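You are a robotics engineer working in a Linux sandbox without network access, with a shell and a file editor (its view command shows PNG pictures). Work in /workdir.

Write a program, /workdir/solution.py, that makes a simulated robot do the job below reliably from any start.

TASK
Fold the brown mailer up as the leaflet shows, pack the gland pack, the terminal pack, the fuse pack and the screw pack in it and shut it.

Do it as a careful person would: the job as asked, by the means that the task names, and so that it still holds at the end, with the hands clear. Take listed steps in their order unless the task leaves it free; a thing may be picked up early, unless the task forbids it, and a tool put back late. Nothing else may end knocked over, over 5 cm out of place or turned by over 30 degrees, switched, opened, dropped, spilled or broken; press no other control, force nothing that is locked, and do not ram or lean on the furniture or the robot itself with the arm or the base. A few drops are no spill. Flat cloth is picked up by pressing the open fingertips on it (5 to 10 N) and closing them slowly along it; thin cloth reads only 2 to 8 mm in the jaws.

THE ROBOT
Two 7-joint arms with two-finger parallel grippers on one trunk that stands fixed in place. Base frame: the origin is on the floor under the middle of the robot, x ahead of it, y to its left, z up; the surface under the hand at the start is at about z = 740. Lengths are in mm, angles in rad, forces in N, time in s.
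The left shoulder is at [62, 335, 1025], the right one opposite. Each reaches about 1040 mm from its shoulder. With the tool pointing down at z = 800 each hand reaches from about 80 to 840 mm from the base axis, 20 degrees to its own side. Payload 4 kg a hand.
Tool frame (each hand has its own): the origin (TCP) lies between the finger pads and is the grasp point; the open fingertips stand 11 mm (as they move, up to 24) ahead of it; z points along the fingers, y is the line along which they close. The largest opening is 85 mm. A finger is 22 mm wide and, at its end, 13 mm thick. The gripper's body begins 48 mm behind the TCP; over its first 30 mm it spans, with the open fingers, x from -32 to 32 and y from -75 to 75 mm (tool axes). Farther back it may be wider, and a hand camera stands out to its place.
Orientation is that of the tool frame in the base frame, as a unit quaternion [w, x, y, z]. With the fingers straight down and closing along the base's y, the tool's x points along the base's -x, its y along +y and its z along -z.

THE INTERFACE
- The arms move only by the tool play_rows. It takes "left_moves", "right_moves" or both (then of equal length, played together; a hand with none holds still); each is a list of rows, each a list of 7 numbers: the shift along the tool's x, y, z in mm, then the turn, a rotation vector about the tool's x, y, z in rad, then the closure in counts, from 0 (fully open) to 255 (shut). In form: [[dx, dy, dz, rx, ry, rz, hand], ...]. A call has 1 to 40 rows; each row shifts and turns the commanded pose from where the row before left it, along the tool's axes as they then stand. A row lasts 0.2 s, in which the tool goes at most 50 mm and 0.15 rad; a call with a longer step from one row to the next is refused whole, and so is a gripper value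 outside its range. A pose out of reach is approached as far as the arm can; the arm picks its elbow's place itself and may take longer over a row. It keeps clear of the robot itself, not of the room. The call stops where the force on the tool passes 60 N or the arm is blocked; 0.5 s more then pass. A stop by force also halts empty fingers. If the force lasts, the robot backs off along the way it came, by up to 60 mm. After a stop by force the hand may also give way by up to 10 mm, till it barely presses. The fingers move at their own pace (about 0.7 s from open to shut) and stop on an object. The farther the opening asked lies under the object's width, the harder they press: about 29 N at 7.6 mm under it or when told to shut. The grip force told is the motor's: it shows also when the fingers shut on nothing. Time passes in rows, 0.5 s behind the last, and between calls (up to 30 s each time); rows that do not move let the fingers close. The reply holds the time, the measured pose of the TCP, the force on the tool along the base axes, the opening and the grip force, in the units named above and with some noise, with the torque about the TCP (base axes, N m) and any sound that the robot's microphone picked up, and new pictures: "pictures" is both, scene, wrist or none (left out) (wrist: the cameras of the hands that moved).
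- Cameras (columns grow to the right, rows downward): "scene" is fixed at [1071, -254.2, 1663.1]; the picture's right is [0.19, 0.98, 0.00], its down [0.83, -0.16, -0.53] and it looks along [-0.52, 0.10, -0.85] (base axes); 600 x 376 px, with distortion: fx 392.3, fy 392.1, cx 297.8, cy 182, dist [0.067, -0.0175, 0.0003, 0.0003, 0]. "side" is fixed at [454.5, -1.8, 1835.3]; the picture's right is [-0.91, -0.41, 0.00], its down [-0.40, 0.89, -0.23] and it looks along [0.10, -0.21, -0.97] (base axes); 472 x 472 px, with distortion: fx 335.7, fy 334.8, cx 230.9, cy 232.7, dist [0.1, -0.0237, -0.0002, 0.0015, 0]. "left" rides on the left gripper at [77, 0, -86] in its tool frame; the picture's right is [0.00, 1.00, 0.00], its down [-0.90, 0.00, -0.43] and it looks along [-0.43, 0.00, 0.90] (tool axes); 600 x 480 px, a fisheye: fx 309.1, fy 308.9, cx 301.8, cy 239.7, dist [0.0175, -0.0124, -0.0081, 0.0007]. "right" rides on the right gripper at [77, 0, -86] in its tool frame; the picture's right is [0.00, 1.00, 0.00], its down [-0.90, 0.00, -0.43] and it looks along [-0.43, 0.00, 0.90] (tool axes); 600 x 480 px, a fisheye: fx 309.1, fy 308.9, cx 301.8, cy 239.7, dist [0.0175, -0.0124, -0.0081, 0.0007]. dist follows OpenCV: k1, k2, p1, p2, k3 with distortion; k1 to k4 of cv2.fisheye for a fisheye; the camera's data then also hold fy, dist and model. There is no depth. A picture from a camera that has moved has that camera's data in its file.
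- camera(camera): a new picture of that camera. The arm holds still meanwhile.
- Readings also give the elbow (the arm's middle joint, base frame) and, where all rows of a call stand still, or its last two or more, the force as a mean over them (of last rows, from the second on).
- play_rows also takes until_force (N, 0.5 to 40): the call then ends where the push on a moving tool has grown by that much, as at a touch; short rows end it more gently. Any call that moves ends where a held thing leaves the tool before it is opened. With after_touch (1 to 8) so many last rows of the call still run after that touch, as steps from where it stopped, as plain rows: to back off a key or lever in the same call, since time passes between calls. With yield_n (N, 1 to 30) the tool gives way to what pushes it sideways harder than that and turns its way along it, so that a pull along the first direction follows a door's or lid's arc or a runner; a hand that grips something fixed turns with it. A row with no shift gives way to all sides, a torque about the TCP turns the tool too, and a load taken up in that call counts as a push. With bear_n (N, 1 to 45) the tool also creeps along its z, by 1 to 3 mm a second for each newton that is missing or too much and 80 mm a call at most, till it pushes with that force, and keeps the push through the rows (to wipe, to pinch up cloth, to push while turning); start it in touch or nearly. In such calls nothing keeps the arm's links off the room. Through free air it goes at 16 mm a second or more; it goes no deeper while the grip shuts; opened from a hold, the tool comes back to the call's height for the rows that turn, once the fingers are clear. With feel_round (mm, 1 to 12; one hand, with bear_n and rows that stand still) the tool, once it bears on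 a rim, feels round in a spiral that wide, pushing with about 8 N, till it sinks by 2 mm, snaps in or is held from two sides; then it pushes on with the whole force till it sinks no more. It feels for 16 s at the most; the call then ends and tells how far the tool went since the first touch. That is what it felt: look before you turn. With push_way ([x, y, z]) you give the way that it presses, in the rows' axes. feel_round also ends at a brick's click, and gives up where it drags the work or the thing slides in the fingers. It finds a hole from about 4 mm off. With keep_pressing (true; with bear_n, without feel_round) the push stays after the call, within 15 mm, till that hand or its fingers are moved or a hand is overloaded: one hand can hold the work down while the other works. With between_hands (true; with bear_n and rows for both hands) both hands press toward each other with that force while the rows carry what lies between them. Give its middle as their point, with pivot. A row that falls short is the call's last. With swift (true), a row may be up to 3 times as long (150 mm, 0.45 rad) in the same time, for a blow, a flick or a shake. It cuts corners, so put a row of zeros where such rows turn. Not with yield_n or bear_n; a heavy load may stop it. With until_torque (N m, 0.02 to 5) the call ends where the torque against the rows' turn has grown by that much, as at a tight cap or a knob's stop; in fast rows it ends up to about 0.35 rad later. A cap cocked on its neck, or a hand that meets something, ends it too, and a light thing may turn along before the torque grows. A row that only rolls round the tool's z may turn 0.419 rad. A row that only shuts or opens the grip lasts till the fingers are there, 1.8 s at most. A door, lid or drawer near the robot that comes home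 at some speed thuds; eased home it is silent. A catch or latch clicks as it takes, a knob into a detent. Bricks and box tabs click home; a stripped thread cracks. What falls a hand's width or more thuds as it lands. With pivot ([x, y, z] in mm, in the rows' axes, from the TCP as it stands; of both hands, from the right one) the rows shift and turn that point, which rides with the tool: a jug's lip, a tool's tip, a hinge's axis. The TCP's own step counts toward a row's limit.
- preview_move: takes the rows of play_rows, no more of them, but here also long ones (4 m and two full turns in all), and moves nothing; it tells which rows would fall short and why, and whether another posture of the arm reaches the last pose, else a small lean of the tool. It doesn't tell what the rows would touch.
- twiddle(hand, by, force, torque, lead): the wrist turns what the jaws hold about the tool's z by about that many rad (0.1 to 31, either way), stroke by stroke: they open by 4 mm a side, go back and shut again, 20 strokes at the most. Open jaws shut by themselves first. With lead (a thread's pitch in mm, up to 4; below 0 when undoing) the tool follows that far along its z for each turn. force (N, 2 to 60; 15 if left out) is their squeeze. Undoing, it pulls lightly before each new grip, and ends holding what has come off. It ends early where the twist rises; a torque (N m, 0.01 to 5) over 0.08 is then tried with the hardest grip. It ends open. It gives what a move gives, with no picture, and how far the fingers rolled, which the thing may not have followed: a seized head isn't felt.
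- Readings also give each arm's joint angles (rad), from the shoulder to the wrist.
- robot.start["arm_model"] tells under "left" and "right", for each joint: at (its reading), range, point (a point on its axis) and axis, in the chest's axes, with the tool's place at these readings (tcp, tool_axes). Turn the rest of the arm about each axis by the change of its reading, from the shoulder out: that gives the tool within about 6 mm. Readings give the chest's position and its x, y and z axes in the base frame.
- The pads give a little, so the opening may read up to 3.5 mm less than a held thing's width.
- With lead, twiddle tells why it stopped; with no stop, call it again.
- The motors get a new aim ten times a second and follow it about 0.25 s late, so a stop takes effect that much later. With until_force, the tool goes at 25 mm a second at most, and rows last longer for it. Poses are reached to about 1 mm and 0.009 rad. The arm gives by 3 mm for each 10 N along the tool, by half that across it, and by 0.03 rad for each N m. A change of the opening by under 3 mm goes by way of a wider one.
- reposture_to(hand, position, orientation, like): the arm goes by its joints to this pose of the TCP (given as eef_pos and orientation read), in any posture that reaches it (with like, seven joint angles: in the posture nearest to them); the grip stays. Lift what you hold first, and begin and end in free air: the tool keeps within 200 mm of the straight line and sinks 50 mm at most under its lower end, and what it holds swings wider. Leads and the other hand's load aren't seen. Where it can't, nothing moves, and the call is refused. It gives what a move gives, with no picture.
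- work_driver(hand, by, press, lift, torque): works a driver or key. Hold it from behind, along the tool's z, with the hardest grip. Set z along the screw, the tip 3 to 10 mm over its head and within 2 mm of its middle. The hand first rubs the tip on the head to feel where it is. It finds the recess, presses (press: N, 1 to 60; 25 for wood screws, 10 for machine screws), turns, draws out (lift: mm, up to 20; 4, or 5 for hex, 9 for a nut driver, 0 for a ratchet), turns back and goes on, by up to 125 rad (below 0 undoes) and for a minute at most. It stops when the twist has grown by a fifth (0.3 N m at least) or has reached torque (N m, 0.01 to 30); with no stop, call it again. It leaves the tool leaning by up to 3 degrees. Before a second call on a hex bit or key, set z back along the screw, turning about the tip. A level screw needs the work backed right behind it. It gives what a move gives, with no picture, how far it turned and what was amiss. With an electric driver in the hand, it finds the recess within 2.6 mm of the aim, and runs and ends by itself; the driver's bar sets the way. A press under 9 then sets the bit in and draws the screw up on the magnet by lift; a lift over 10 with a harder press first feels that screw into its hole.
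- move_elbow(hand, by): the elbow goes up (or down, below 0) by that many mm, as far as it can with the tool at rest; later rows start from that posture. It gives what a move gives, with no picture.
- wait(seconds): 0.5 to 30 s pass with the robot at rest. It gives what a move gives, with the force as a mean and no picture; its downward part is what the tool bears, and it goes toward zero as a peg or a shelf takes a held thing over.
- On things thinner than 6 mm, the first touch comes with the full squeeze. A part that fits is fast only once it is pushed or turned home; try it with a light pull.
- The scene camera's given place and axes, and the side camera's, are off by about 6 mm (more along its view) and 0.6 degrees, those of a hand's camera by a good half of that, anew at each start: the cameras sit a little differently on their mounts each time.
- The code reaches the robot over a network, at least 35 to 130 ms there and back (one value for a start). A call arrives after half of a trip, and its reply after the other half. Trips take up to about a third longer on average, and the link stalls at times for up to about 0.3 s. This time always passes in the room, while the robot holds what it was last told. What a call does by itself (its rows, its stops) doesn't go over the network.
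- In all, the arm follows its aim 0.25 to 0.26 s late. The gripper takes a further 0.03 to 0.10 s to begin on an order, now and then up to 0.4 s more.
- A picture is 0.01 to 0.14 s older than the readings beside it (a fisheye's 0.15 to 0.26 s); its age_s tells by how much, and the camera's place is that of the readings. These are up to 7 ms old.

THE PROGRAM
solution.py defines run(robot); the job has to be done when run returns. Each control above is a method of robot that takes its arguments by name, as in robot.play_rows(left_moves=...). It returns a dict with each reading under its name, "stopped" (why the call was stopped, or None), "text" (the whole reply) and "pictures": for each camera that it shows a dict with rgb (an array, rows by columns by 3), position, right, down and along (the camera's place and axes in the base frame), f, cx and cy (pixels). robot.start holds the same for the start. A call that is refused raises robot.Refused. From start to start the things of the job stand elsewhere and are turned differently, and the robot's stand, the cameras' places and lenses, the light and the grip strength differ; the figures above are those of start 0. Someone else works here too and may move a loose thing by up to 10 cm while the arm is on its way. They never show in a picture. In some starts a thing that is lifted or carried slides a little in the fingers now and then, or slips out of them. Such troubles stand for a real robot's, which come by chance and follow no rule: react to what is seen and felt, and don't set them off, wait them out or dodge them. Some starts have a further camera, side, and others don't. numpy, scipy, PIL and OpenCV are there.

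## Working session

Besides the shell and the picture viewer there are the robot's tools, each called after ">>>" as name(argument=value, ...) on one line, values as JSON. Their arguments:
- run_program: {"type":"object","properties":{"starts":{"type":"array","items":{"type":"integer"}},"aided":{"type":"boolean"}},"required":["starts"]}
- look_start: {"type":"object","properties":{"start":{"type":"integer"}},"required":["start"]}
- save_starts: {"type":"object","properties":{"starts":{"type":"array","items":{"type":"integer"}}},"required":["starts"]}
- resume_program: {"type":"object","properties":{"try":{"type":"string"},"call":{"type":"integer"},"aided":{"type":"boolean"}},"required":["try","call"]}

Start 0 reads:
time_s: 0.0
left_eef_pos: [451.2, 89.5, 1065.4]
left_orientation: [0.0, 0.0, 1.0, 0.0]
left_contact_force: [-0.4, 0.5, -0.4]
left_wrist_torque: [-0.02, 0.03, -0.01]
left_opening: 85.6
left_grasp_force: 0.0
left_joint angles: [0.302, 0.387, -0.379, 1.342, 0.141, 1.44, 2.47]
left_elbow: [210.9, 288.9, 1413.2]
right_eef_pos: [555.8, -335.7, 998.6]
right_orientation: [0.0, 0.0, 1.0, 0.0]
right_contact_force: [0.4, -0.3, -0.1]
right_wrist_torque: [0.02, -0.04, 0.01]
right_opening: 84.9
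right_grasp_force: 0.1
right_joint angles: [0.513, 0.586, 0.909, 1.403, -0.461, 1.374, -2.738]
right_elbow: [267.4, -219.6, 1373.0]
chest position: [-0.1, 0.0, 1024.6]
chest axes: [[1.0, -0.0002, 0.0], [0.0002, 1.0, 0.0], [0.0, 0.0, 1.0]]
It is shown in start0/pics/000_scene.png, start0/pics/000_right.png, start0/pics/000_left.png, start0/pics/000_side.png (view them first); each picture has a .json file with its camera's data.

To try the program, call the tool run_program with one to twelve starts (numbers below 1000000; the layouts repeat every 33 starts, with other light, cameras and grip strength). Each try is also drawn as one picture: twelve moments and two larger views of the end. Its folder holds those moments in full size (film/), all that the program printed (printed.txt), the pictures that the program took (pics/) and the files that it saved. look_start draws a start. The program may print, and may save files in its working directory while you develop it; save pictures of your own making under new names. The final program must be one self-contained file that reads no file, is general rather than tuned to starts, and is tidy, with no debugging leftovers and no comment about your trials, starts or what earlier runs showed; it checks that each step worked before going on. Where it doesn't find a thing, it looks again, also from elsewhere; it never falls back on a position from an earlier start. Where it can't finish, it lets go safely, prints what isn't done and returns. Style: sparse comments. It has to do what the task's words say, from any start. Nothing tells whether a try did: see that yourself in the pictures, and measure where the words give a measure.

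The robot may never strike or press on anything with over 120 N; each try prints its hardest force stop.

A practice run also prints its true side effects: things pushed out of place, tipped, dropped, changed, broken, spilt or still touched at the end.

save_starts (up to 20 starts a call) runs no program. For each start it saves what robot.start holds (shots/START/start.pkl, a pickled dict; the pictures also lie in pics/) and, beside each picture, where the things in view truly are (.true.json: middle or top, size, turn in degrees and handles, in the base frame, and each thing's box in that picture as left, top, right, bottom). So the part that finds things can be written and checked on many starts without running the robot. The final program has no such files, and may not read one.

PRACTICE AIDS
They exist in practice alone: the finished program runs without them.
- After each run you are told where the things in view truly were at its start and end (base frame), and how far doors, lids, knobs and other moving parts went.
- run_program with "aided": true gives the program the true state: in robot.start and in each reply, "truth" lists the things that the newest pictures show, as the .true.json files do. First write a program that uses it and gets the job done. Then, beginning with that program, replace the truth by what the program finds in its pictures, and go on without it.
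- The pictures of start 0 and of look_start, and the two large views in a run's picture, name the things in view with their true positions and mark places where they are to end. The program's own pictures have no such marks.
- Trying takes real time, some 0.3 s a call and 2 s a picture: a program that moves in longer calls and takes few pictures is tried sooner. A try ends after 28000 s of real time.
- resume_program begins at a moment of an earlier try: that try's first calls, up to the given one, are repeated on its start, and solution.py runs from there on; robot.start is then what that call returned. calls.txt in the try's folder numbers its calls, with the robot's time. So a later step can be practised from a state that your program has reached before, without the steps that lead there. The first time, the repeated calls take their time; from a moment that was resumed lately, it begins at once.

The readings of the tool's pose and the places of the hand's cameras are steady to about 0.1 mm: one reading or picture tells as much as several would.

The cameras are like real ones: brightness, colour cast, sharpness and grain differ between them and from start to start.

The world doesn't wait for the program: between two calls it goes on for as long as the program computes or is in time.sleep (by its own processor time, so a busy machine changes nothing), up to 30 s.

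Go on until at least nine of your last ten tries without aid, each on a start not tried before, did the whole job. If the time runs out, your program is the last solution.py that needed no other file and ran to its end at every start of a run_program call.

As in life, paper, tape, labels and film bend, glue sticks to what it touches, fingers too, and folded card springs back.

```bash
cd /workdir; ls -laR . | head -50; cat start0/pics/*.json; nproc; free -g; python3 -V
```

```text
.:
total 16
drwxr-xr-x  4 agent agent 4096 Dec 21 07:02 .
drwxr-xr-x 22 root  root  4096 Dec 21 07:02 ..
drwxr-xr-x  2 agent agent 4096 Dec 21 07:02 pics
drwxr-xr-x  3 agent agent 4096 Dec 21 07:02 start0

./pics:
total 8
drwxr-xr-x 2 agent agent 4096 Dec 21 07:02 .
drwxr-xr-x 4 agent agent 4096 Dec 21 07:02 ..

./start0:
total 12
drwxr-xr-x 3 agent agent 4096 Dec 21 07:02 .
drwxr-xr-x 4 agent agent 4096 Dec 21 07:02 ..
drwxr-xr-x 2 agent agent 4096 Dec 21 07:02 pics

./start0/pics:
total 1308
drwxr-xr-x 2 agent agent   4096 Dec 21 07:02 .
drwxr-xr-x 3 agent agent   4096 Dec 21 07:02 ..
-rw-r--r-- 1 agent agent    271 Jan  1  1970 000_left.json
-rw-r--r-- 1 agent agent 361332 Jan  1  1970 000_left.png
-rw-r--r-- 1 agent agent    273 Jan  1  1970 000_right.json
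-rw-r--r-- 1 agent agent 367192 Jan  1  1970 000_right.png
-rw-r--r-- 1 agent agent    272 Jan  1  1970 000_scene.json
-rw-r--r-- 1 agent agent 285971 Jan  1  1970 000_scene.png
-rw-r--r-- 1 agent agent    270 Jan  1  1970 000_side.json
-rw-r--r-- 1 agent agent 293753 Jan  1  1970 000_side.png
{"position": [373.4, 88.9, 1152.7], "right": [0.0012, 1.0, -0.0016], "down": [0.9021, -0.0004, 0.4314], "along": [0.4314, -0.0019, -0.9021], "f": 309.1, "cx": 301.8, "cy": 239.7, "fy": 308.9, "dist": [0.0175, -0.0124, -0.0081, 0.0007], "model": "fisheye", "age_s": 0.214}{"position": [478.6, -336.3, 1084.1], "right": [0.0014, 1.0, -0.0015], "down": [0.9021, -0.0007, 0.4314], "along": [0.4314, -0.0019, -0.9021], "f": 309.1, "cx": 301.8, "cy": 239.7, "fy": 308.9, "dist": [0.0175, -0.0124, -0.0081, 0.0007], "model": "fisheye", "age_s": 0.207}{"position": [1071.0, -254.2, 1663.1], "right": [0.1941, 0.981, 0.0], "down": [0.8294, -0.1641, -0.534], "along": [-0.5238, 0.1036, -0.8455], "f": 392.3, "cx": 297.8, "cy": 182.0, "fy": 392.1, "dist": [0.067, -0.0175, 0.0003, 0.0003, 0], "model": "radial", "age_s": 0.064}{"position": [454.5, -1.8, 1835.3], "right": [-0.9101, -0.4144, 0.0], "down": [-0.403, 0.885, -0.2332], "along": [0.0966, -0.2122, -0.9724], "f": 335.7, "cx": 230.9, "cy": 232.7, "fy": 334.8, "dist": [0.1, -0.0237, -0.0002, 0.0015, 0], "model": "radial", "age_s": 0.066}2
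               total        used        free      shared  buff/cache   available
Mem:               3           0           3           0           0           3
Swap:              0           0           0
Python 3.13.15
```

View /workdir/start0/pics/000_scene.png

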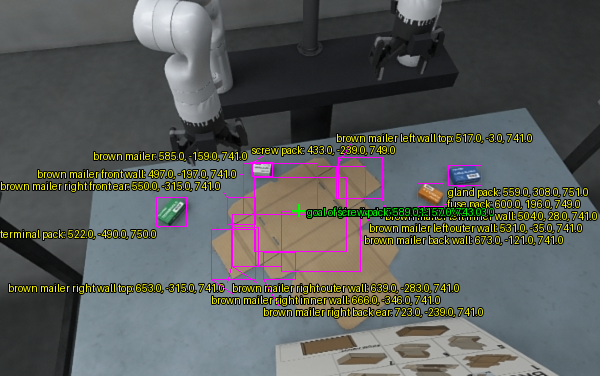

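View /workdir/start0/pics/000_right.png

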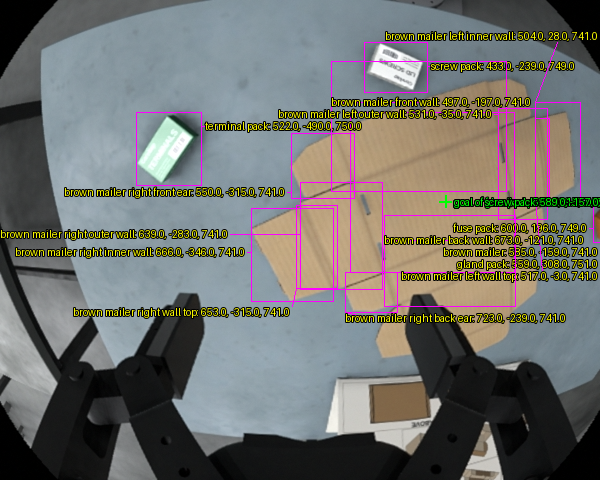

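View /workdir/start0/pics/000_left.png

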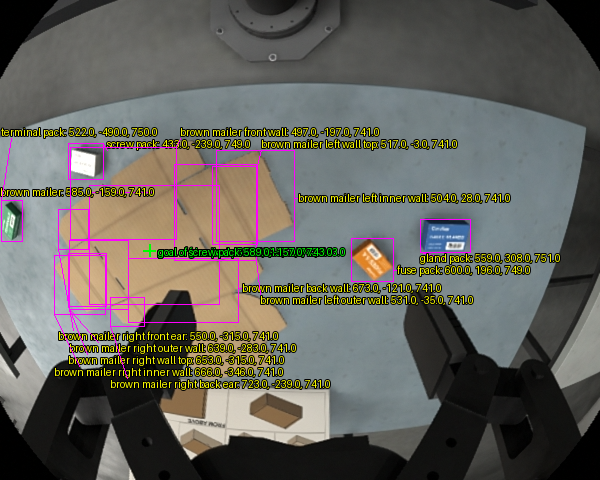

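View /workdir/start0/pics/000_side.png

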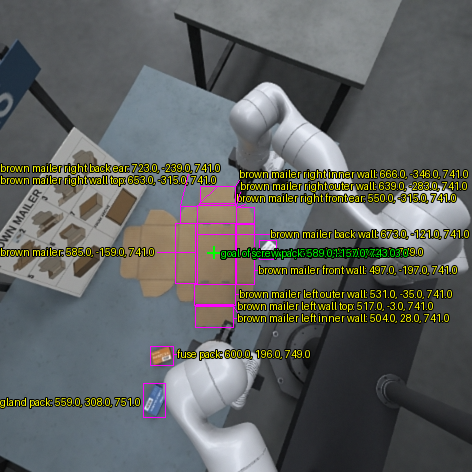

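>>> save_starts(starts=[0,1,2,3,4,5,6,7,8,9,10,11,12,13,14,15,16,17,18,19])

```text
shots/0: start.pkl, pics/000_scene.true.json, pics/000_right.true.json, pics/000_left.true.json, pics/000_side.true.json
shots/1: start.pkl, pics/000_scene.true.json, pics/000_right.true.json, pics/000_left.true.json, pics/000_side.true.json
shots/2: start.pkl, pics/000_scene.true.json, pics/000_right.true.json, pics/000_left.true.json, pics/000_side.true.json
shots/3: start.pkl, pics/000_scene.true.json, pics/000_right.true.json, pics/000_left.true.json, pics/000_side.true.json
shots/4: start.pkl, pics/000_scene.true.json, pics/000_right.true.json, pics/000_left.true.json, pics/000_side.true.json
shots/5: start.pkl, pics/000_scene.true.json, pics/000_right.true.json, pics/000_left.true.json, pics/000_side.true.json
shots/6: start.pkl, pics/000_scene.true.json, pics/000_right.true.json, pics/000_left.true.json, pics/000_side.true.json
shots/7: start.pkl, pics/000_scene.true.json, pics/000_right.true.json, pics/000_left.true.json, pics/000_side.true.json
shots/8: start.pkl, pics/000_scene.true.json, pics/000_right.true.json, pics/000_left.true.json, pics/000_side.true.json
shots/9: start.pkl, pics/000_scene.true.json, pics/000_right.true.json, pics/000_left.true.json, pics/000_side.true.json
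shots/10: start.pkl, pics/000_scene.true.json, pics/000_right.true.json, pics/000_left.true.json, pics/000_side.true.json
shots/11: start.pkl, pics/000_scene.true.json, pics/000_right.true.json, pics/000_left.true.json, pics/000_side.true.json
shots/12: start.pkl, pics/000_scene.true.json, pics/000_right.true.json, pics/000_left.true.json, pics/000_side.true.json
shots/13: start.pkl, pics/000_scene.true.json, pics/000_right.true.json, pics/000_left.true.json, pics/000_side.true.json
shots/14: start.pkl, pics/000_scene.true.json, pics/000_right.true.json, pics/000_left.true.json, pics/000_side.true.json
shots/15: start.pkl, pics/000_scene.true.json, pics/000_right.true.json, pics/000_left.true.json, pics/000_side.true.json
shots/16: start.pkl, pics/000_scene.true.json, pics/000_right.true.json, pics/000_left.true.json, pics/000_side.true.json
shots/17: start.pkl, pics/000_scene.true.json, pics/000_right.true.json, pics/000_left.true.json, pics/000_side.true.json
shots/18: start.pkl, pics/000_scene.true.json, pics/000_right.true.json, pics/000_left.true.json, pics/000_side.true.json
shots/19: start.pkl, pics/000_scene.true.json, pics/000_right.true.json, pics/000_left.true.json, pics/000_side.true.json
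```

>>> save_starts(starts=[20,21,22,23,24,25,26,27,28,29,30,31,32])

```text
shots/20: start.pkl, pics/000_scene.true.json, pics/000_right.true.json, pics/000_left.true.json, pics/000_side.true.json
shots/21: start.pkl, pics/000_scene.true.json, pics/000_right.true.json, pics/000_left.true.json, pics/000_side.true.json
shots/22: start.pkl, pics/000_scene.true.json, pics/000_right.true.json, pics/000_left.true.json, pics/000_side.true.json
shots/23: start.pkl, pics/000_scene.true.json, pics/000_right.true.json, pics/000_left.true.json, pics/000_side.true.json
shots/24: start.pkl, pics/000_scene.true.json, pics/000_right.true.json, pics/000_left.true.json, pics/000_side.true.json
shots/25: start.pkl, pics/000_scene.true.json, pics/000_right.true.json, pics/000_left.true.json, pics/000_side.true.json
shots/26: start.pkl, pics/000_scene.true.json, pics/000_right.true.json, pics/000_left.true.json, pics/000_side.true.json
shots/27: start.pkl, pics/000_scene.true.json, pics/000_right.true.json, pics/000_left.true.json, pics/000_side.true.json
shots/28: start.pkl, pics/000_scene.true.json, pics/000_right.true.json, pics/000_left.true.json, pics/000_side.true.json
shots/29: start.pkl, pics/000_scene.true.json, pics/000_right.true.json, pics/000_left.true.json, pics/000_side.true.json
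shots/30: start.pkl, pics/000_scene.true.json, pics/000_right.true.json, pics/000_left.true.json, pics/000_side.true.json
shots/31: start.pkl, pics/000_scene.true.json, pics/000_right.true.json, pics/000_left.true.json, pics/000_side.true.json
shots/32: start.pkl, pics/000_scene.true.json, pics/000_right.true.json, pics/000_left.true.json, pics/000_side.true.json
```

```bash
cd /workdir; ls shots/0 shots/0/pics; python3 -c "
import json,pickle
d=json.load(open('shots/0/pics/000_side.true.json'))
print(type(d))
for t in (d if isinstance(d,list) else d.items()): print(t)
s=pickle.load(open('shots/0/start.pkl','rb'))
for k,v in s.items():
    if k=='pictures':
        for c,p in v.items(): print(c,{a:(b if a!='rgb' else b.shape) for a,b in p.items()})
    else: print(k,v)
"; pip list 2>/dev/null
```

```text
shots/0:
pics
start.pkl

shots/0/pics:
000_left.json
000_left.png
000_left.true.json
000_right.json
000_right.png
000_right.true.json
000_scene.json
000_scene.png
000_scene.true.json
000_side.json
000_side.png
000_side.true.json
<class 'dict'>
('time_s', 0.0)
('things', [{'name': 'brown mailer', 'centre': [585.0, -159.0, 741.0], 'size': [206.0, 128.0, 3.0], 'yaw': -67.0, 'tilt': 0, 'foot_top_z': [740.0, 743.0], 'box': [195, 223, 236, 284]}, {'name': 'gland pack', 'centre': [559.0, 308.0, 751.0], 'size': [70.0, 44.0, 22.0], 'yaw': 89.0, 'tilt': 0, 'foot_top_z': [740.0, 762.0], 'box': [143, 383, 165, 417]}, {'name': 'brown mailer inside', 'top': [589.0, -157.0, 743.0], 'size': [162.0, 101.0], 'yaw': -67.0}, {'name': 'terminal pack', 'centre': [522.0, -490.0, 750.0], 'size': [68.0, 40.0, 20.0], 'yaw': 139.0, 'tilt': 0, 'foot_top_z': [740.0, 760.0]}, {'name': 'fuse pack', 'centre': [600.0, 196.0, 749.0], 'size': [56.0, 36.0, 18.0], 'yaw': -138.0, 'tilt': 0, 'foot_top_z': [740.0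, 758.0], 'box': [150, 346, 173, 365]}, {'name': 'screw pack', 'centre': [433.0, -239.0, 749.0], 'size': [50.0, 34.0, 18.0], 'yaw': -107.0, 'tilt': 0, 'foot_top_z': [740.0, 758.0], 'box': [259, 240, 276, 259]}, {'name': 'brown mailer right front ear', 'centre': [550.0, -315.0, 741.0], 'handles': [[563.0, -334.0, 741.0]], 'moves': 'turns', 'axis': [-0.92, -0.4, 0.0], 'pivot': [536.0, -289.0, 741.0], 'now': -0.0, 'shut_open': [90.0, 0.0], 'box': [236, 207, 254, 224]}, {'name': 'brown mailer right outer wall', 'centre': [639.0, -283.0, 741.0], 'moves': 'turns', 'axis': [-0.92, -0.4, 0.0], 'pivot': [626.0, -254.0, 741.0], 'now': 0.0, 'shut_open': [90.0, 0.0], 'box': [197, 205, 236, 223]}, {'name': 'brown mailer right wall top', 'centre': [653.0, -315.0, 741.0], 'moves': 'turns', 'axis': [-0.92, -0.4, 0.0], 'pivot': [651.0, -312.0, 741.0], 'now': 0.0, 'shut_open': [90.0, 0.0], 'box': [199, 203, 235, 205]}, {'name': 'brown mailer right inner wall', 'centre': [666.0, -346.0, 741.0], 'handles': [[675.0, -368.0, 741.0]], 'moves': 'turns', 'axis': [-0.92, -0.4, 0.0], 'pivot': [654.0, -318.0, 741.0], 'now': 0.0, 'shut_open': [90.0, 0.0], 'box': [200, 186, 235, 203]}, {'name': 'brown mailer front wall', 'centre': [497.0, -197.0, 741.0], 'moves': 'turns', 'axis': [-0.4, 0.92, 0.0], 'pivot': [526.0, -185.0, 741.0], 'now': 0.0, 'shut_open': [90.0, 0.0], 'box': [235, 223, 254, 284]}, {'name': 'brown mailer right back ear', 'centre': [723.0, -239.0, 741.0], 'handles': [[728.0, -262.0, 741.0]], 'moves': 'turns', 'axis': [-0.92, -0.4, 0.0], 'pivot': [713.0, -212.0, 741.0], 'now': 0.0, 'shut_open': [90.0, 0.0], 'box': [180, 206, 197, 223]}, {'name': 'brown mailer left inner wall', 'centre': [504.0, 28.0, 741.0], 'handles': [[494.0, 50.0, 741.0]], 'moves': 'turns', 'axis': [0.92, 0.4, 0.0],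 'pivot': [516.0, 0.0, 741.0], 'now': 0.0, 'shut_open': [90.0, 0.0], 'box': [195, 306, 233, 327]}, {'name': 'brown mailer left wall top', 'centre': [517.0, -3.0, 741.0], 'moves': 'turns', 'axis': [0.92, 0.4, 0.0], 'pivot': [519.0, -7.0, 741.0], 'now': 0.0, 'shut_open': [90.0, 0.0], 'box': [196, 304, 233, 306]}, {'name': 'brown mailer back wall', 'centre': [673.0, -121.0, 741.0], 'moves': 'turns', 'axis': [0.4, -0.92, 0.0], 'pivot': [644.0, -134.0, 741.0], 'now': -0.0, 'shut_open': [90.0, 0.0], 'box': [175, 223, 197, 283]}, {'name': 'brown mailer left outer wall', 'centre': [531.0, -35.0, 741.0], 'moves': 'turns', 'axis': [0.92, 0.4, 0.0], 'pivot': [544.0, -64.0, 741.0], 'now': 0.0, 'shut_open': [90.0, 0.0], 'box': [194, 284, 235, 305]}])
stopped None
text time_s: 0.0
left_eef_pos: [451.2, 89.5, 1065.4]
left_orientation: [0.0, 0.0, 1.0, 0.0]
left_contact_force: [-0.4, 0.5, -0.4]
left_wrist_torque: [-0.02, 0.03, -0.01]
left_opening: 85.6
left_grasp_force: 0.0
left_joint angles: [0.302, 0.387, -0.379, 1.342, 0.141, 1.44, 2.47]
left_elbow: [210.9, 288.9, 1413.2]
right_eef_pos: [555.8, -335.7, 998.6]
right_orientation: [0.0, 0.0, 1.0, 0.0]
right_contact_force: [0.4, -0.3, -0.1]
right_wrist_torque: [0.02, -0.04, 0.01]
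right_opening: 84.9
right_grasp_force: 0.1
right_joint angles: [0.513, 0.586, 0.909, 1.403, -0.461, 1.374, -2.738]
right_elbow: [267.4, -219.6, 1373.0]
chest position: [-0.1, 0.0, 1024.6]
chest axes: [[1.0, -0.0002, 0.0], [0.0002, 1.0, 0.0], [0.0, 0.0, 1.0]]
time_s 0.0
left_eef_pos [451.2, 89.5, 1065.4]
left_orientation [0.0, 0.0, 1.0, 0.0]
left_contact_force [-0.4, 0.5, -0.4]
left_wrist_torque [-0.02, 0.03, -0.01]
left_opening 85.6
left_grasp_force 0.0
left_joint angles [0.302, 0.387, -0.379, 1.342, 0.141, 1.44, 2.47]
left_elbow [210.9, 288.9, 1413.2]
right_eef_pos [555.8, -335.7, 998.6]
right_orientation [0.0, 0.0, 1.0, 0.0]
right_contact_force [0.4, -0.3, -0.1]
right_wrist_torque [0.02, -0.04, 0.01]
right_opening 84.9
right_grasp_force 0.1
right_joint angles [0.513, 0.586, 0.909, 1.403, -0.461, 1.374, -2.738]
right_elbow [267.4, -219.6, 1373.0]
chest position [-0.1, 0.0, 1024.6]
chest axes [[1.0, -0.0002, 0.0], [0.0002, 1.0, 0.0], [0.0, 0.0, 1.0]]
scene {'position': array([1071. , -254.2, 1663.1]), 'right': array([0.1941, 0.981 , 0.    ]), 'down': array([ 0.8294, -0.1641, -0.534 ]), 'along': array([-0.5238,  0.1036, -0.8455]), 'f': 392.3, 'cx': 297.8, 'cy': 182.0, 'fy': 392.1, 'dist': array([ 0.067 , -0.0175,  0.0003,  0.0003,  0.    ]), 'model': 'radial', 'age_s': 0.064, 'rgb': (376, 600, 3)}
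right {'position': array([ 478.6, -336.3, 1084.1]), 'right': array([ 0.0014,  1.    , -0.0015]), 'down': array([ 9.021e-01, -7.000e-04,  4.314e-01]), 'along': array([ 0.4314, -0.0019, -0.9021]), 'f': 309.1, 'cx': 301.8, 'cy': 239.7, 'fy': 308.9, 'dist': array([ 0.0175, -0.0124, -0.0081,  0.0007]), 'model': 'fisheye', 'age_s': 0.207, 'rgb': (480, 600, 3)}
left {'position': array([ 373.4,   88.9, 1152.7]), 'right': array([ 0.0012,  1.    , -0.0016]), 'down': array([ 9.021e-01, -4.000e-04,  4.314e-01]), 'along': array([ 0.4314, -0.0019, -0.9021]), 'f': 309.1, 'cx': 301.8, 'cy': 239.7, 'fy': 308.9, 'dist': array([ 0.0175, -0.0124, -0.0081,  0.0007]), 'model': 'fisheye', 'age_s': 0.214, 'rgb': (480, 600, 3)}
side {'position': array([ 4.5450e+02, -1.8000e+00,  1.8353e+03]), 'right': array([-0.9101, -0.4144,  0.    ]), 'down': array([-0.403 ,  0.885 , -0.2332]), 'along': array([ 0.0966, -0.2122, -0.9724]), 'f': 335.7, 'cx': 230.9, 'cy': 232.7, 'fy': 334.8, 'dist': array([ 0.1   , -0.0237, -0.0002,  0.0015,  0.    ]), 'model': 'radial', 'age_s': 0.066, 'rgb': (472, 472, 3)}
arm_model {'left': {'at': [0.30124, 0.38711, -0.37856, 1.34163, 0.14137, 1.43902, 2.46894], 'range': [[-3.05433, 3.05433], [-2.19911, 2.19911], [-3.05433, 3.05433], [0.03491, 2.53073], [-3.05433, 3.05433], [-2.04204, 2.04204], [-3.05433, 3.05433]], 'point': [[60.0, 330.0, -128.4], [61.6, 335.1, 0.0], [139.3, 317.6, 194.8], [211.3, 289.1, 390.5], [369.1, 155.3, 364.0], [451.1, 89.7, 350.1], [451.0, 89.6, 182.7]], 'axis': [[0.0, 0.0, -1.0], [0.2968, 0.955, 0.0], [0.3605, -0.112, 0.926], [0.6025, 0.7858, -0.1395], [0.7753, -0.6178, -0.1313], [0.6232, 0.7821, 0.0001], [0.0001, 0.0, -1.0]], 'slides': [False, False, False, False, False, False, False], 'tcp': [451.0, 89.6, 40.6], 'tool_axes': [[-1.0, 0.0001, -0.0001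], [0.0001, 1.0, 0.0], [0.0001, 0.0, -1.0]]}, 'right': {'at': [0.51278, 0.58643, 0.90914, 1.4029, -0.46147, 1.37323, -2.73842], 'range': [[-3.05433, 3.05433], [-2.19911, 2.19911], [-3.05433, 3.05433], [0.03491, 2.53073], [-3.05433, 3.05433], [-2.04204, 2.04204], [-3.05433, 3.05433]], 'point': [[60.0, -330.0, -128.4], [62.6, -334.7, 0.0], [167.2, -283.1, 175.2], [270.4, -220.5, 347.7], [460.1, -295.3, 304.0], [555.7, -335.9, 283.2], [555.8, -335.8, 115.8]], 'axis': [[0.0, 0.0, 1.0], [-0.4906, 0.8714, 0.0], [-0.4822, -0.2715, -0.8329], [0.2712, 0.8578, -0.4366], [-0.9019, 0.385, 0.1961], [0.3926, 0.9197, 0.0], [-0.0001, 0.0001, 1.0]], 'slides': [False, False, False, False, False, False, False], 'tcp': [555.8, -335.8, -26.3], 'tool_axes': [[-1.0, 0.0002, -0.0001], [0.0002, 1.0, -0.0001], [0.0001, -0.0001, -1.0]]}}
```

```bash
cd /workdir; mkdir -p v; python3 -c "
from PIL import Image
for c in ['scene','side','left','right']:
  ims=[Image.open(f'shots/{i}/pics/000_{c}.png') for i in range(12)]
  w,h=600,480
  M=Image.new('RGB',(w*4,h*3))
  for i,im in enumerate(ims): M.paste(im,((i%4)*w,(i//4)*h))
  M.save(f'v/m_{c}.png')
im=Image.open('shots/0/pics/000_side.png').crop((0,110,300,360)).resize((1500,1250),Image.LANCZOS); im.save('v/a.png')
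"
```

```text
(no output)
```

View /workdir/v/m_scene.png

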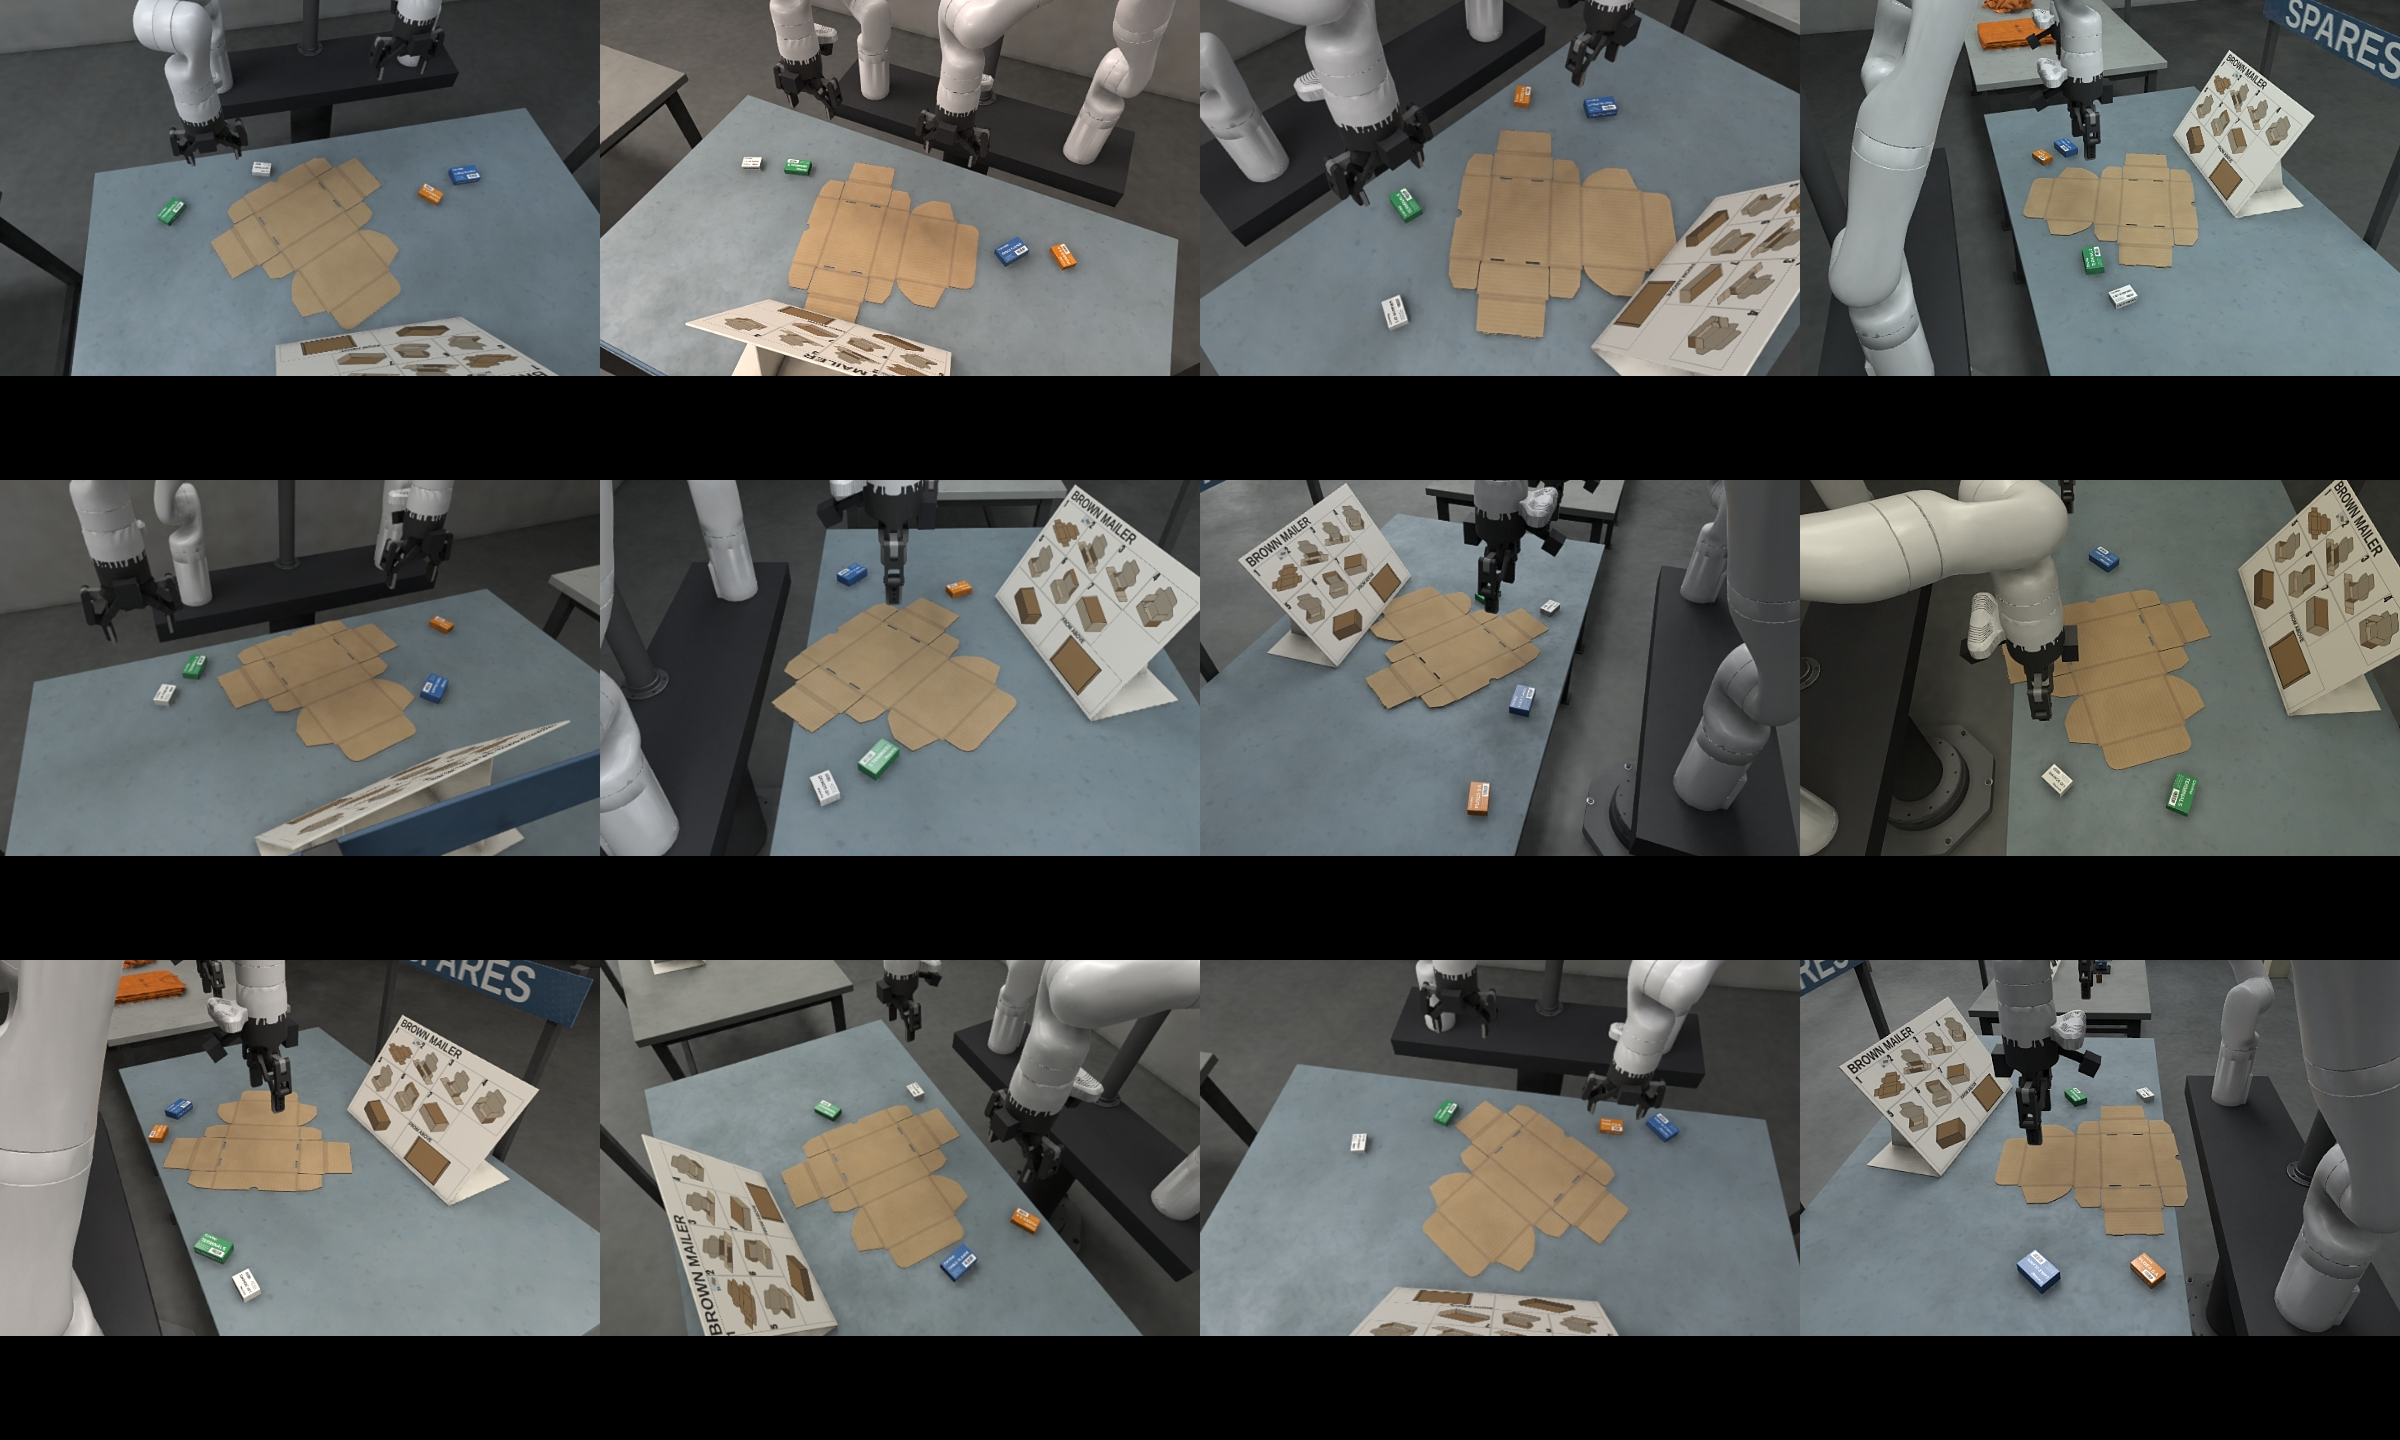

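View /workdir/v/a.png

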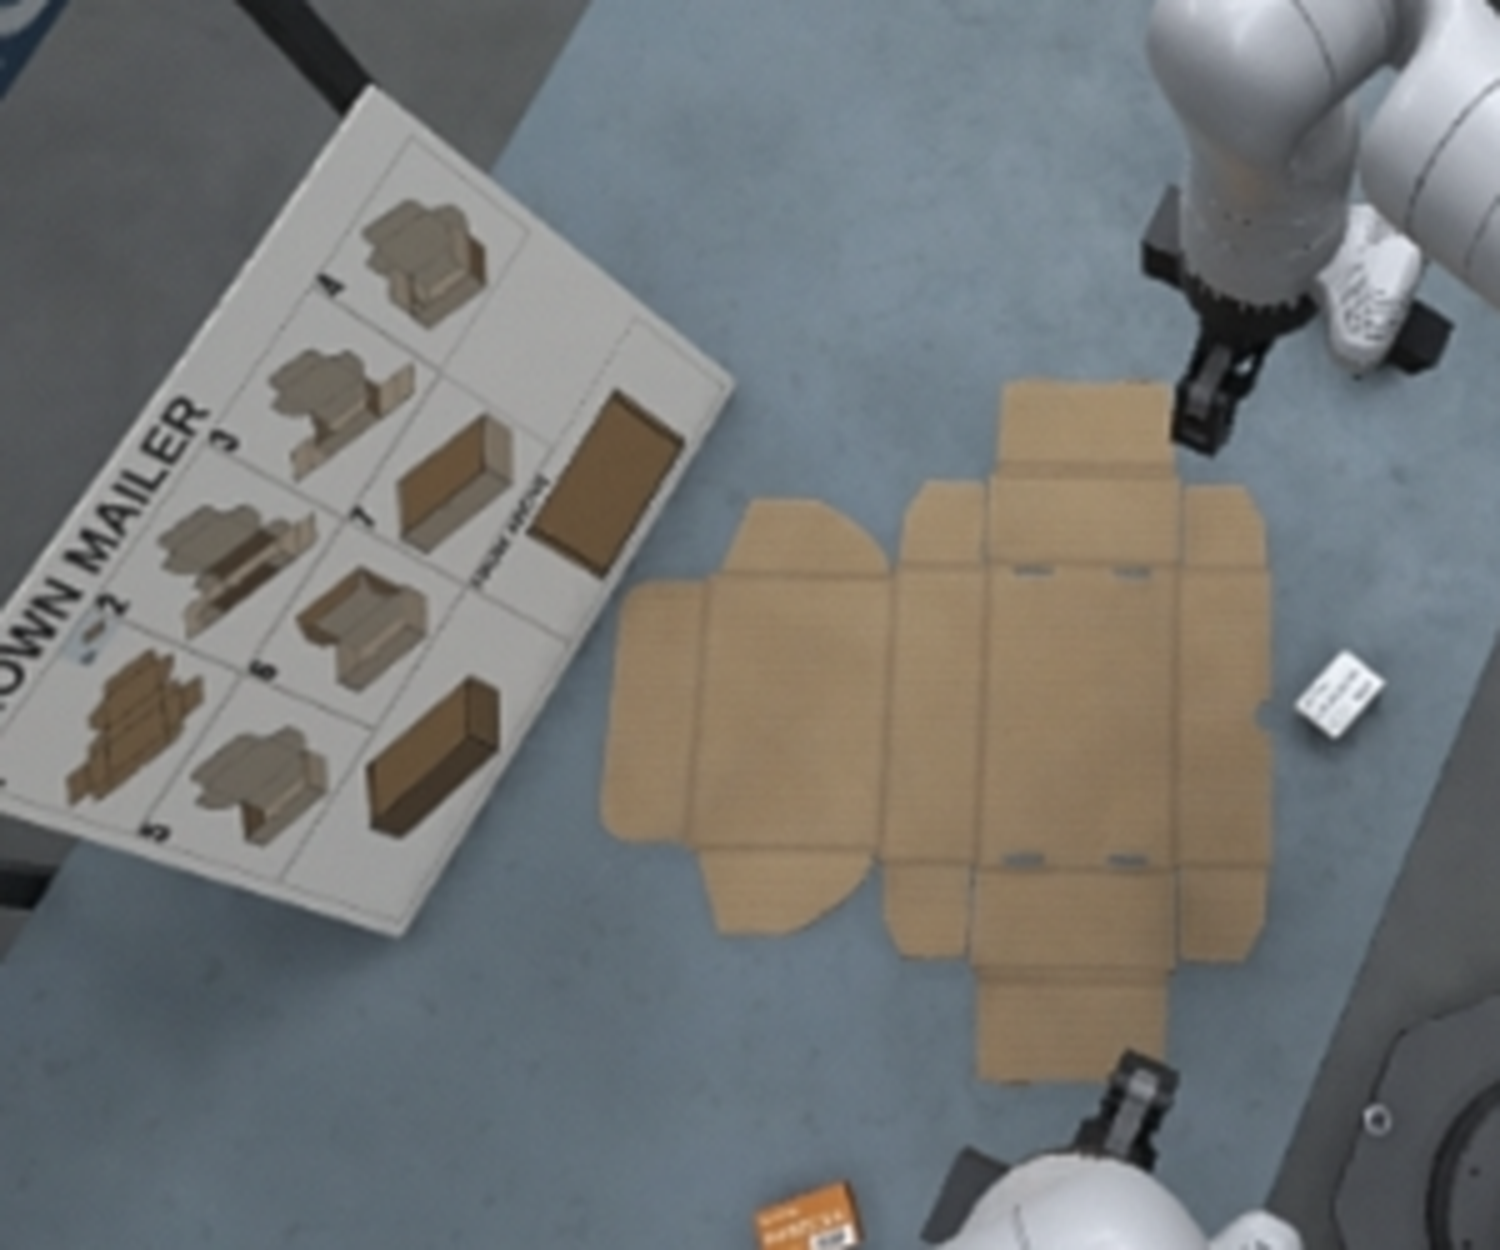

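```bash
cd /workdir; cat > tr.py <<'E'
import json,pickle,glob,numpy as np
def things(i):
    T={}
    for f in sorted(glob.glob(f'shots/{i}/pics/*.true.json')):
        for t in json.load(open(f))['things']: T.setdefault(t['name'],t)
    return T
if __name__=='__main__':
    names=set()
    for i in range(33):
        T=things(i); names|=set(T)
        m=T['brown mailer']
        s=pickle.load(open(f'shots/{i}/start.pkl','rb'))
        b=np.array(T['brown mailer back wall']['centre'])-m['centre'] if 'brown mailer back wall' in T else [0,0]
        print(i,m['centre'],m['size'],m['yaw'],'lid dir %.0f'%np.degrees(np.arctan2(b[1],b[0])),[ (n[0],T[n]['centre'][:2],T[n]['size'],T[n]['yaw']) if n in T else None for n in ['gland pack','terminal pack','fuse pack','screw pack']][:4], list(s['pictures']), s['chest position'])
    print(names)
E
python3 tr.py | sed 's/\.0//g'
```

```text
0 [585, -159, 741] [206, 128, 3] -67 lid dir 23 [('g', [559, 308], [70, 44, 22], 89), ('t', [522, -490], [68, 40, 20], 139), ('f', [600, 196], [56, 36, 18], -138), ('s', [433, -239], [50, 34, 18], -107)] ['scene', 'right', 'left', 'side'] [-0.1, 0, 1024.6]
1 [579, -134, 742] [206, 128, 3] 13 lid dir 103 [('g', [462, 239], [70, 44, 22], 145), ('t', [451, -379], [68, 40, 20], -73), ('f', [423, 353], [56, 36, 18], -137), ('s', [493, -502], [50, 34, 18], 114)] ['scene', 'right', 'left', 'side'] [0, 0.1, 1024.7]
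2 [541, -36, 743] [206, 128, 3] -50 lid dir 40 [('g', [467, 319], [70, 44, 22], 54), ('t', [358, -182], [68, 40, 20], 171), ('f', [311, 215], [56, 36, 18], 128), ('s', [524, -334], [50, 34, 18], 159)] ['scene', 'right', 'left', 'side'] [-0, -0.2, 1024.7]
3 [646, 28, 741] [206, 128, 3] 69 lid dir 159 [('g', [510, 339], [70, 44, 22], -74), ('t', [452, -148], [68, 40, 20], 82), ('f', [432, 310], [56, 36, 18], -66), ('s', [481, -269], [50, 34, 18], 9)] ['scene', 'right', 'left', 'side'] [-0.2, -0, 1024.9]
4 [447, -103, 741] [206, 128, 3] -80 lid dir 10 [('g', [641, 131], [70, 44, 22], -51), ('t', [382, -388], [68, 40, 20], 152), ('f', [430, 293], [56, 36, 18], -156), ('s', [456, -466], [50, 34, 18], 152)] ['scene', 'right', 'left', 'side'] [-0, -0, 1024.8]
5 [401, 80, 741] [206, 128, 3] -132 lid dir -41 [('g', [339, 385], [70, 44, 22], -131), ('t', [413, -201], [68, 40, 20], -128), ('f', [608, 317], [56, 36, 18], -156), ('s', [324, -257], [50, 34, 18], 115)] ['scene', 'right', 'left', 'side'] [0, -0.1, 1024.8]
6 [611, 115, 743] [206, 128, 3] -126 lid dir -36 [('g', [426, 230], [70, 44, 22], -89), ('t', [630, -135], [68, 40, 20], -121), ('f', [439, 482], [56, 36, 18], -76), ('s', [445, -126], [50, 34, 18], 70)] ['scene', 'right', 'left', 'side'] [-0.1, -0, 1024.8]
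7 [611, 54, 741] [206, 128, 3] -167 lid dir -78 [('g', [623, 310], [70, 44, 22], 133), ('t', [722, -318], [68, 40, 20], -117), ('f', [467, 366], [56, 36, 18], -96), ('s', [492, -277], [50, 34, 18], 134)] ['scene', 'right', 'left', 'side'] [0, 0.1, 1024.7]
8 [496, 71, 741] [206, 128, 3] -30 lid dir 60 [('g', [365, 359], [70, 44, 22], 35), ('t', [297, -158], [68, 40, 20], -53), ('f', [286, 269], [56, 36, 18], -122), ('s', [324, -265], [50, 34, 18], 94)] ['scene', 'right', 'left', 'side'] [0, 0.1, 1024.8]
9 [628, -124, 741] [206, 128, 3] 1 lid dir 91 [('g', [591, 229], [70, 44, 22], -167), ('t', [682, -316], [68, 40, 20], -59), ('f', [401, 215], [56, 36, 18], -62), ('s', [423, -269], [50, 34, 18], 91)] ['scene', 'right', 'left', 'side'] [0.1, -0.1, 1024.7]
10 [531, 24, 741] [206, 128, 3] -125 lid dir -35 [('g', [375, 332], [70, 44, 22], -137), ('t', [415, -233], [68, 40, 20], 164), ('f', [391, 203], [56, 36, 18], 92), ('s', [544, -428], [50, 34, 18], 12)] ['scene', 'right', 'left', 'side'] [0.1, 0.1, 1024.8]
11 [353, -39, 741] [206, 128, 3] -86 lid dir 0 [('g', [514, 294], [70, 44, 22], -42), ('t', [503, -305], [68, 40, 20], -57), ('f', [317, 282], [56, 36, 18], 132), ('s', [300, -326], [50, 34, 18], 117)] ['scene', 'right', 'left', 'side'] [0, 0, 1024.9]
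12 [388, 57, 741] [206, 128, 3] -110 lid dir 0 [('g', [621, 342], [70, 44, 22], -73), ('t', [609, -407], [68, 40, 20], -72), ('f', [446, 399], [56, 36, 18], 80), ('s', [591, -272], [50, 34, 18], 170)] ['scene', 'right', 'left', 'side'] [-0.1, 0.1, 1024.9]
13 [675, 100, 741] [206, 128, 3] 97 lid dir 0 [('g', [732, 377], [70, 44, 22], -51), ('t', [564, -339], [68, 40, 20], 5), ('f', [528, 341], [56, 36, 18], -80), ('s', [600, -181], [50, 34, 18], -57)] ['scene', 'right', 'left', 'side'] [-0.1, 0, 1024.9]
14 [437, -38, 741] [206, 128, 3] -96 lid dir 0 [('g', [496, 247], [70, 44, 22], 35), ('t', [546, -385], [68, 40, 20], 39), ('f', [529, 384], [56, 36, 18], -34), ('s', [570, -290], [50, 34, 18], -126)] ['scene', 'right', 'left', 'side'] [0.2, 0, 1024.9]
15 [584, -179, 741] [206, 128, 3] 39 lid dir 0 [('g', [524, 319], [70, 44, 22], -113), ('t', [451, -450], [68, 40, 20], 124), ('f', [686, 201], [56, 36, 18], 5), ('s', [563, -421], [50, 34, 18], -121)] ['scene', 'right', 'left', 'side'] [-0.1, 0, 1024.7]
16 [599, -20, 741] [206, 128, 3] 4 lid dir 94 [('g', [636, 352], [70, 44, 22], 162), ('t', [600, -247], [68, 40, 20], -162), ('f', [436, 231], [56, 36, 18], 123), ('s', [569, -397], [50, 34, 18], -37)] ['scene', 'right', 'left', 'side'] [-0, -0, 1024.8]
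17 [562, -2, 742] [206, 128, 3] -53 lid dir 0 [('g', [401, 307], [70, 44, 22], 3), ('t', [396, -143], [68, 40, 20], 79), ('f', [494, 343], [56, 36, 18], -98), ('s', [502, -322], [50, 34, 18], 42)] ['scene', 'right', 'left', 'side'] [-0.2, 0.1, 1024.7]
18 [500, -7, 742] [206, 128, 3] 18 lid dir 108 [('g', [507, 345], [70, 44, 22], -37), ('t', [372, -362], [68, 40, 20], -13), ('f', [477, 480], [56, 36, 18], 174), ('s', [580, -378], [50, 34, 18], 27)] ['scene', 'right', 'left', 'side'] [0.1, 0.1, 1024.7]
19 [617, 48, 741] [206, 128, 3] -171 lid dir -81 [('g', [437, 203], [70, 44, 22], -121), ('t', [394, -380], [68, 40, 20], -118), ('f', [479, 381], [56, 36, 18], 57), ('s', [378, -232], [50, 34, 18], 174)] ['scene', 'right', 'left', 'side'] [0.2, 0.1, 1024.8]
20 [437, -33, 741] [206, 128, 3] -69 lid dir 0 [('g', [513, 200], [70, 44, 22], 32), ('t', [401, -300], [68, 40, 20], 8), ('f', [315, 366], [56, 36, 18], -2), ('s', [636, -440], [50, 34, 18], -120)] ['scene', 'right', 'left', 'side'] [-0.2, 0.1, 1024.9]
21 [487, 82, 741] [206, 128, 3] -56 lid dir 34 [('g', [460, 370], [70, 44, 22], 17), ('t', [675, -175], [68, 40, 20], 4), ('f', [561, 390], [56, 36, 18], -65), ('s', [429, -153], [50, 34, 18], -43)] ['scene', 'right', 'left', 'side'] [0.2, 0, 1024.9]
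22 [423, 16, 741] [206, 128, 3] -110 lid dir 0 [('g', [342, 359], [70, 44, 22], -87), ('t', [543, -368], [68, 40, 20], 92), ('f', [624, 241], [56, 36, 18], 141), ('s', [328, -343], [50, 34, 18], 17)] ['scene', 'right', 'left', 'side'] [0.1, 0.1, 1024.7]
23 [520, -58, 742] [206, 128, 3] -71 lid dir 0 [('g', [565, 323], [70, 44, 22], 124), ('t', [465, -302], [68, 40, 20], 41), ('f', [510, 239], [56, 36, 18], -21), ('s', [619, -413], [50, 34, 18], -49)] ['scene', 'right', 'left', 'side'] [-0, -0, 1024.8]
24 [421, 114, 741] [206, 128, 3] -113 lid dir 0 [('g', [644, 291], [70, 44, 22], 93), ('t', [488, -200], [68, 40, 20], 173), ('f', [363, 377], [56, 36, 18], 2), ('s', [406, -235], [50, 34, 18], -96)] ['scene', 'right', 'left', 'side'] [-0.3, 0.2, 1024.7]
25 [541, -91, 741] [206, 128, 3] 130 lid dir -141 [('g', [456, 442], [70, 44, 22], -25), ('t', [706, -339], [68, 40, 20], 22), ('f', [513, 212], [56, 36, 18], 57), ('s', [516, -394], [50, 34, 18], -123)] ['scene', 'right', 'left', 'side'] [0.2, 0.1, 1024.7]
26 [559, -3, 741] [206, 128, 3] -87 lid dir 0 [('g', [658, 256], [70, 44, 22], 76), ('t', [720, -285], [68, 40, 20], 37), ('f', [457, 219], [56, 36, 18], 143), ('s', [498, -364], [50, 34, 18], 169)] ['scene', 'right', 'left', 'side'] [0.1, -0, 1024.7]
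27 [547, -57, 743] [206, 128, 3] -90 lid dir 1 [('g', [604, 294], [70, 44, 22], 175), ('t', [488, -362], [68, 40, 20], -124), ('f', [445, 258], [56, 36, 18], 66), ('s', [406, -283], [50, 34, 18], -104)] ['scene', 'right', 'left', 'side'] [0, 0.1, 1024.7]
28 [580, -213, 741] [206, 128, 3] -112 lid dir -22 [('g', [395, 201], [70, 44, 22], 164), ('t', [368, -247], [68, 40, 20], 45), ('f', [465, 38], [56, 36, 18], 68), ('s', [345, -162], [50, 34, 18], 96)] ['scene', 'right', 'left', 'side'] [0.1, -0.1, 1024.8]
29 [459, -112, 741] [206, 128, 3] -116 lid dir -25 [('g', [624, 220], [70, 44, 22], 60), ('t', [470, -451], [68, 40, 20], 80), ('f', [514, 272], [56, 36, 18], -58), ('s', [376, -399], [50, 34, 18], -139)] ['scene', 'right', 'left', 'side'] [-0.1, -0, 1024.9]
30 [580, -104, 742] [206, 128, 3] -107 lid dir 0 [('g', [351, 262], [70, 44, 22], 119), ('t', [586, -457], [68, 40, 20], -147), ('f', [495, 255], [56, 36, 18], 150), ('s', [395, 32], [50, 34, 18], -33)] ['scene', 'right', 'left', 'side'] [0.3, -0, 1024.8]
31 [574, 14, 741] [206, 128, 3] -127 lid dir -37 [('g', [589, 244], [70, 44, 22], -168), ('t', [640, -319], [68, 40, 20], 57), ('f', [479, 359], [56, 36, 18], -130), ('s', [403, -239], [50, 34, 18], 13)] ['scene', 'right', 'left', 'side'] [0, 0.2, 1024.8]
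32 [607, -107, 741] [206, 128, 3] 144 lid dir -126 [('g', [526, 218], [70, 44, 22], 72), ('t', [755, -335], [68, 40, 20], -36), ('f', [655, 141], [56, 36, 18], 129), ('s', [709, -462], [50, 34, 18], 140)] ['scene', 'right', 'left', 'side'] [0.1, 0.1, 1024.7]
{'brown mailer back wall', 'fuse pack', 'brown mailer inside', 'brown mailer front wall', 'screw pack', 'brown mailer right wall top', 'brown mailer tuck flap', 'brown mailer right front ear', 'brown mailer left lid wing', 'brown mailer left front ear', 'brown mailer right back ear', 'brown mailer left back ear', 'brown mailer right inner wall', 'brown mailer left inner wall', 'terminal pack', 'brown mailer left wall top', 'brown mailer lid', 'brown mailer right lid wing', 'gland pack', 'brown mailer right outer wall', 'brown mailer left outer wall', 'brown mailer'}
```

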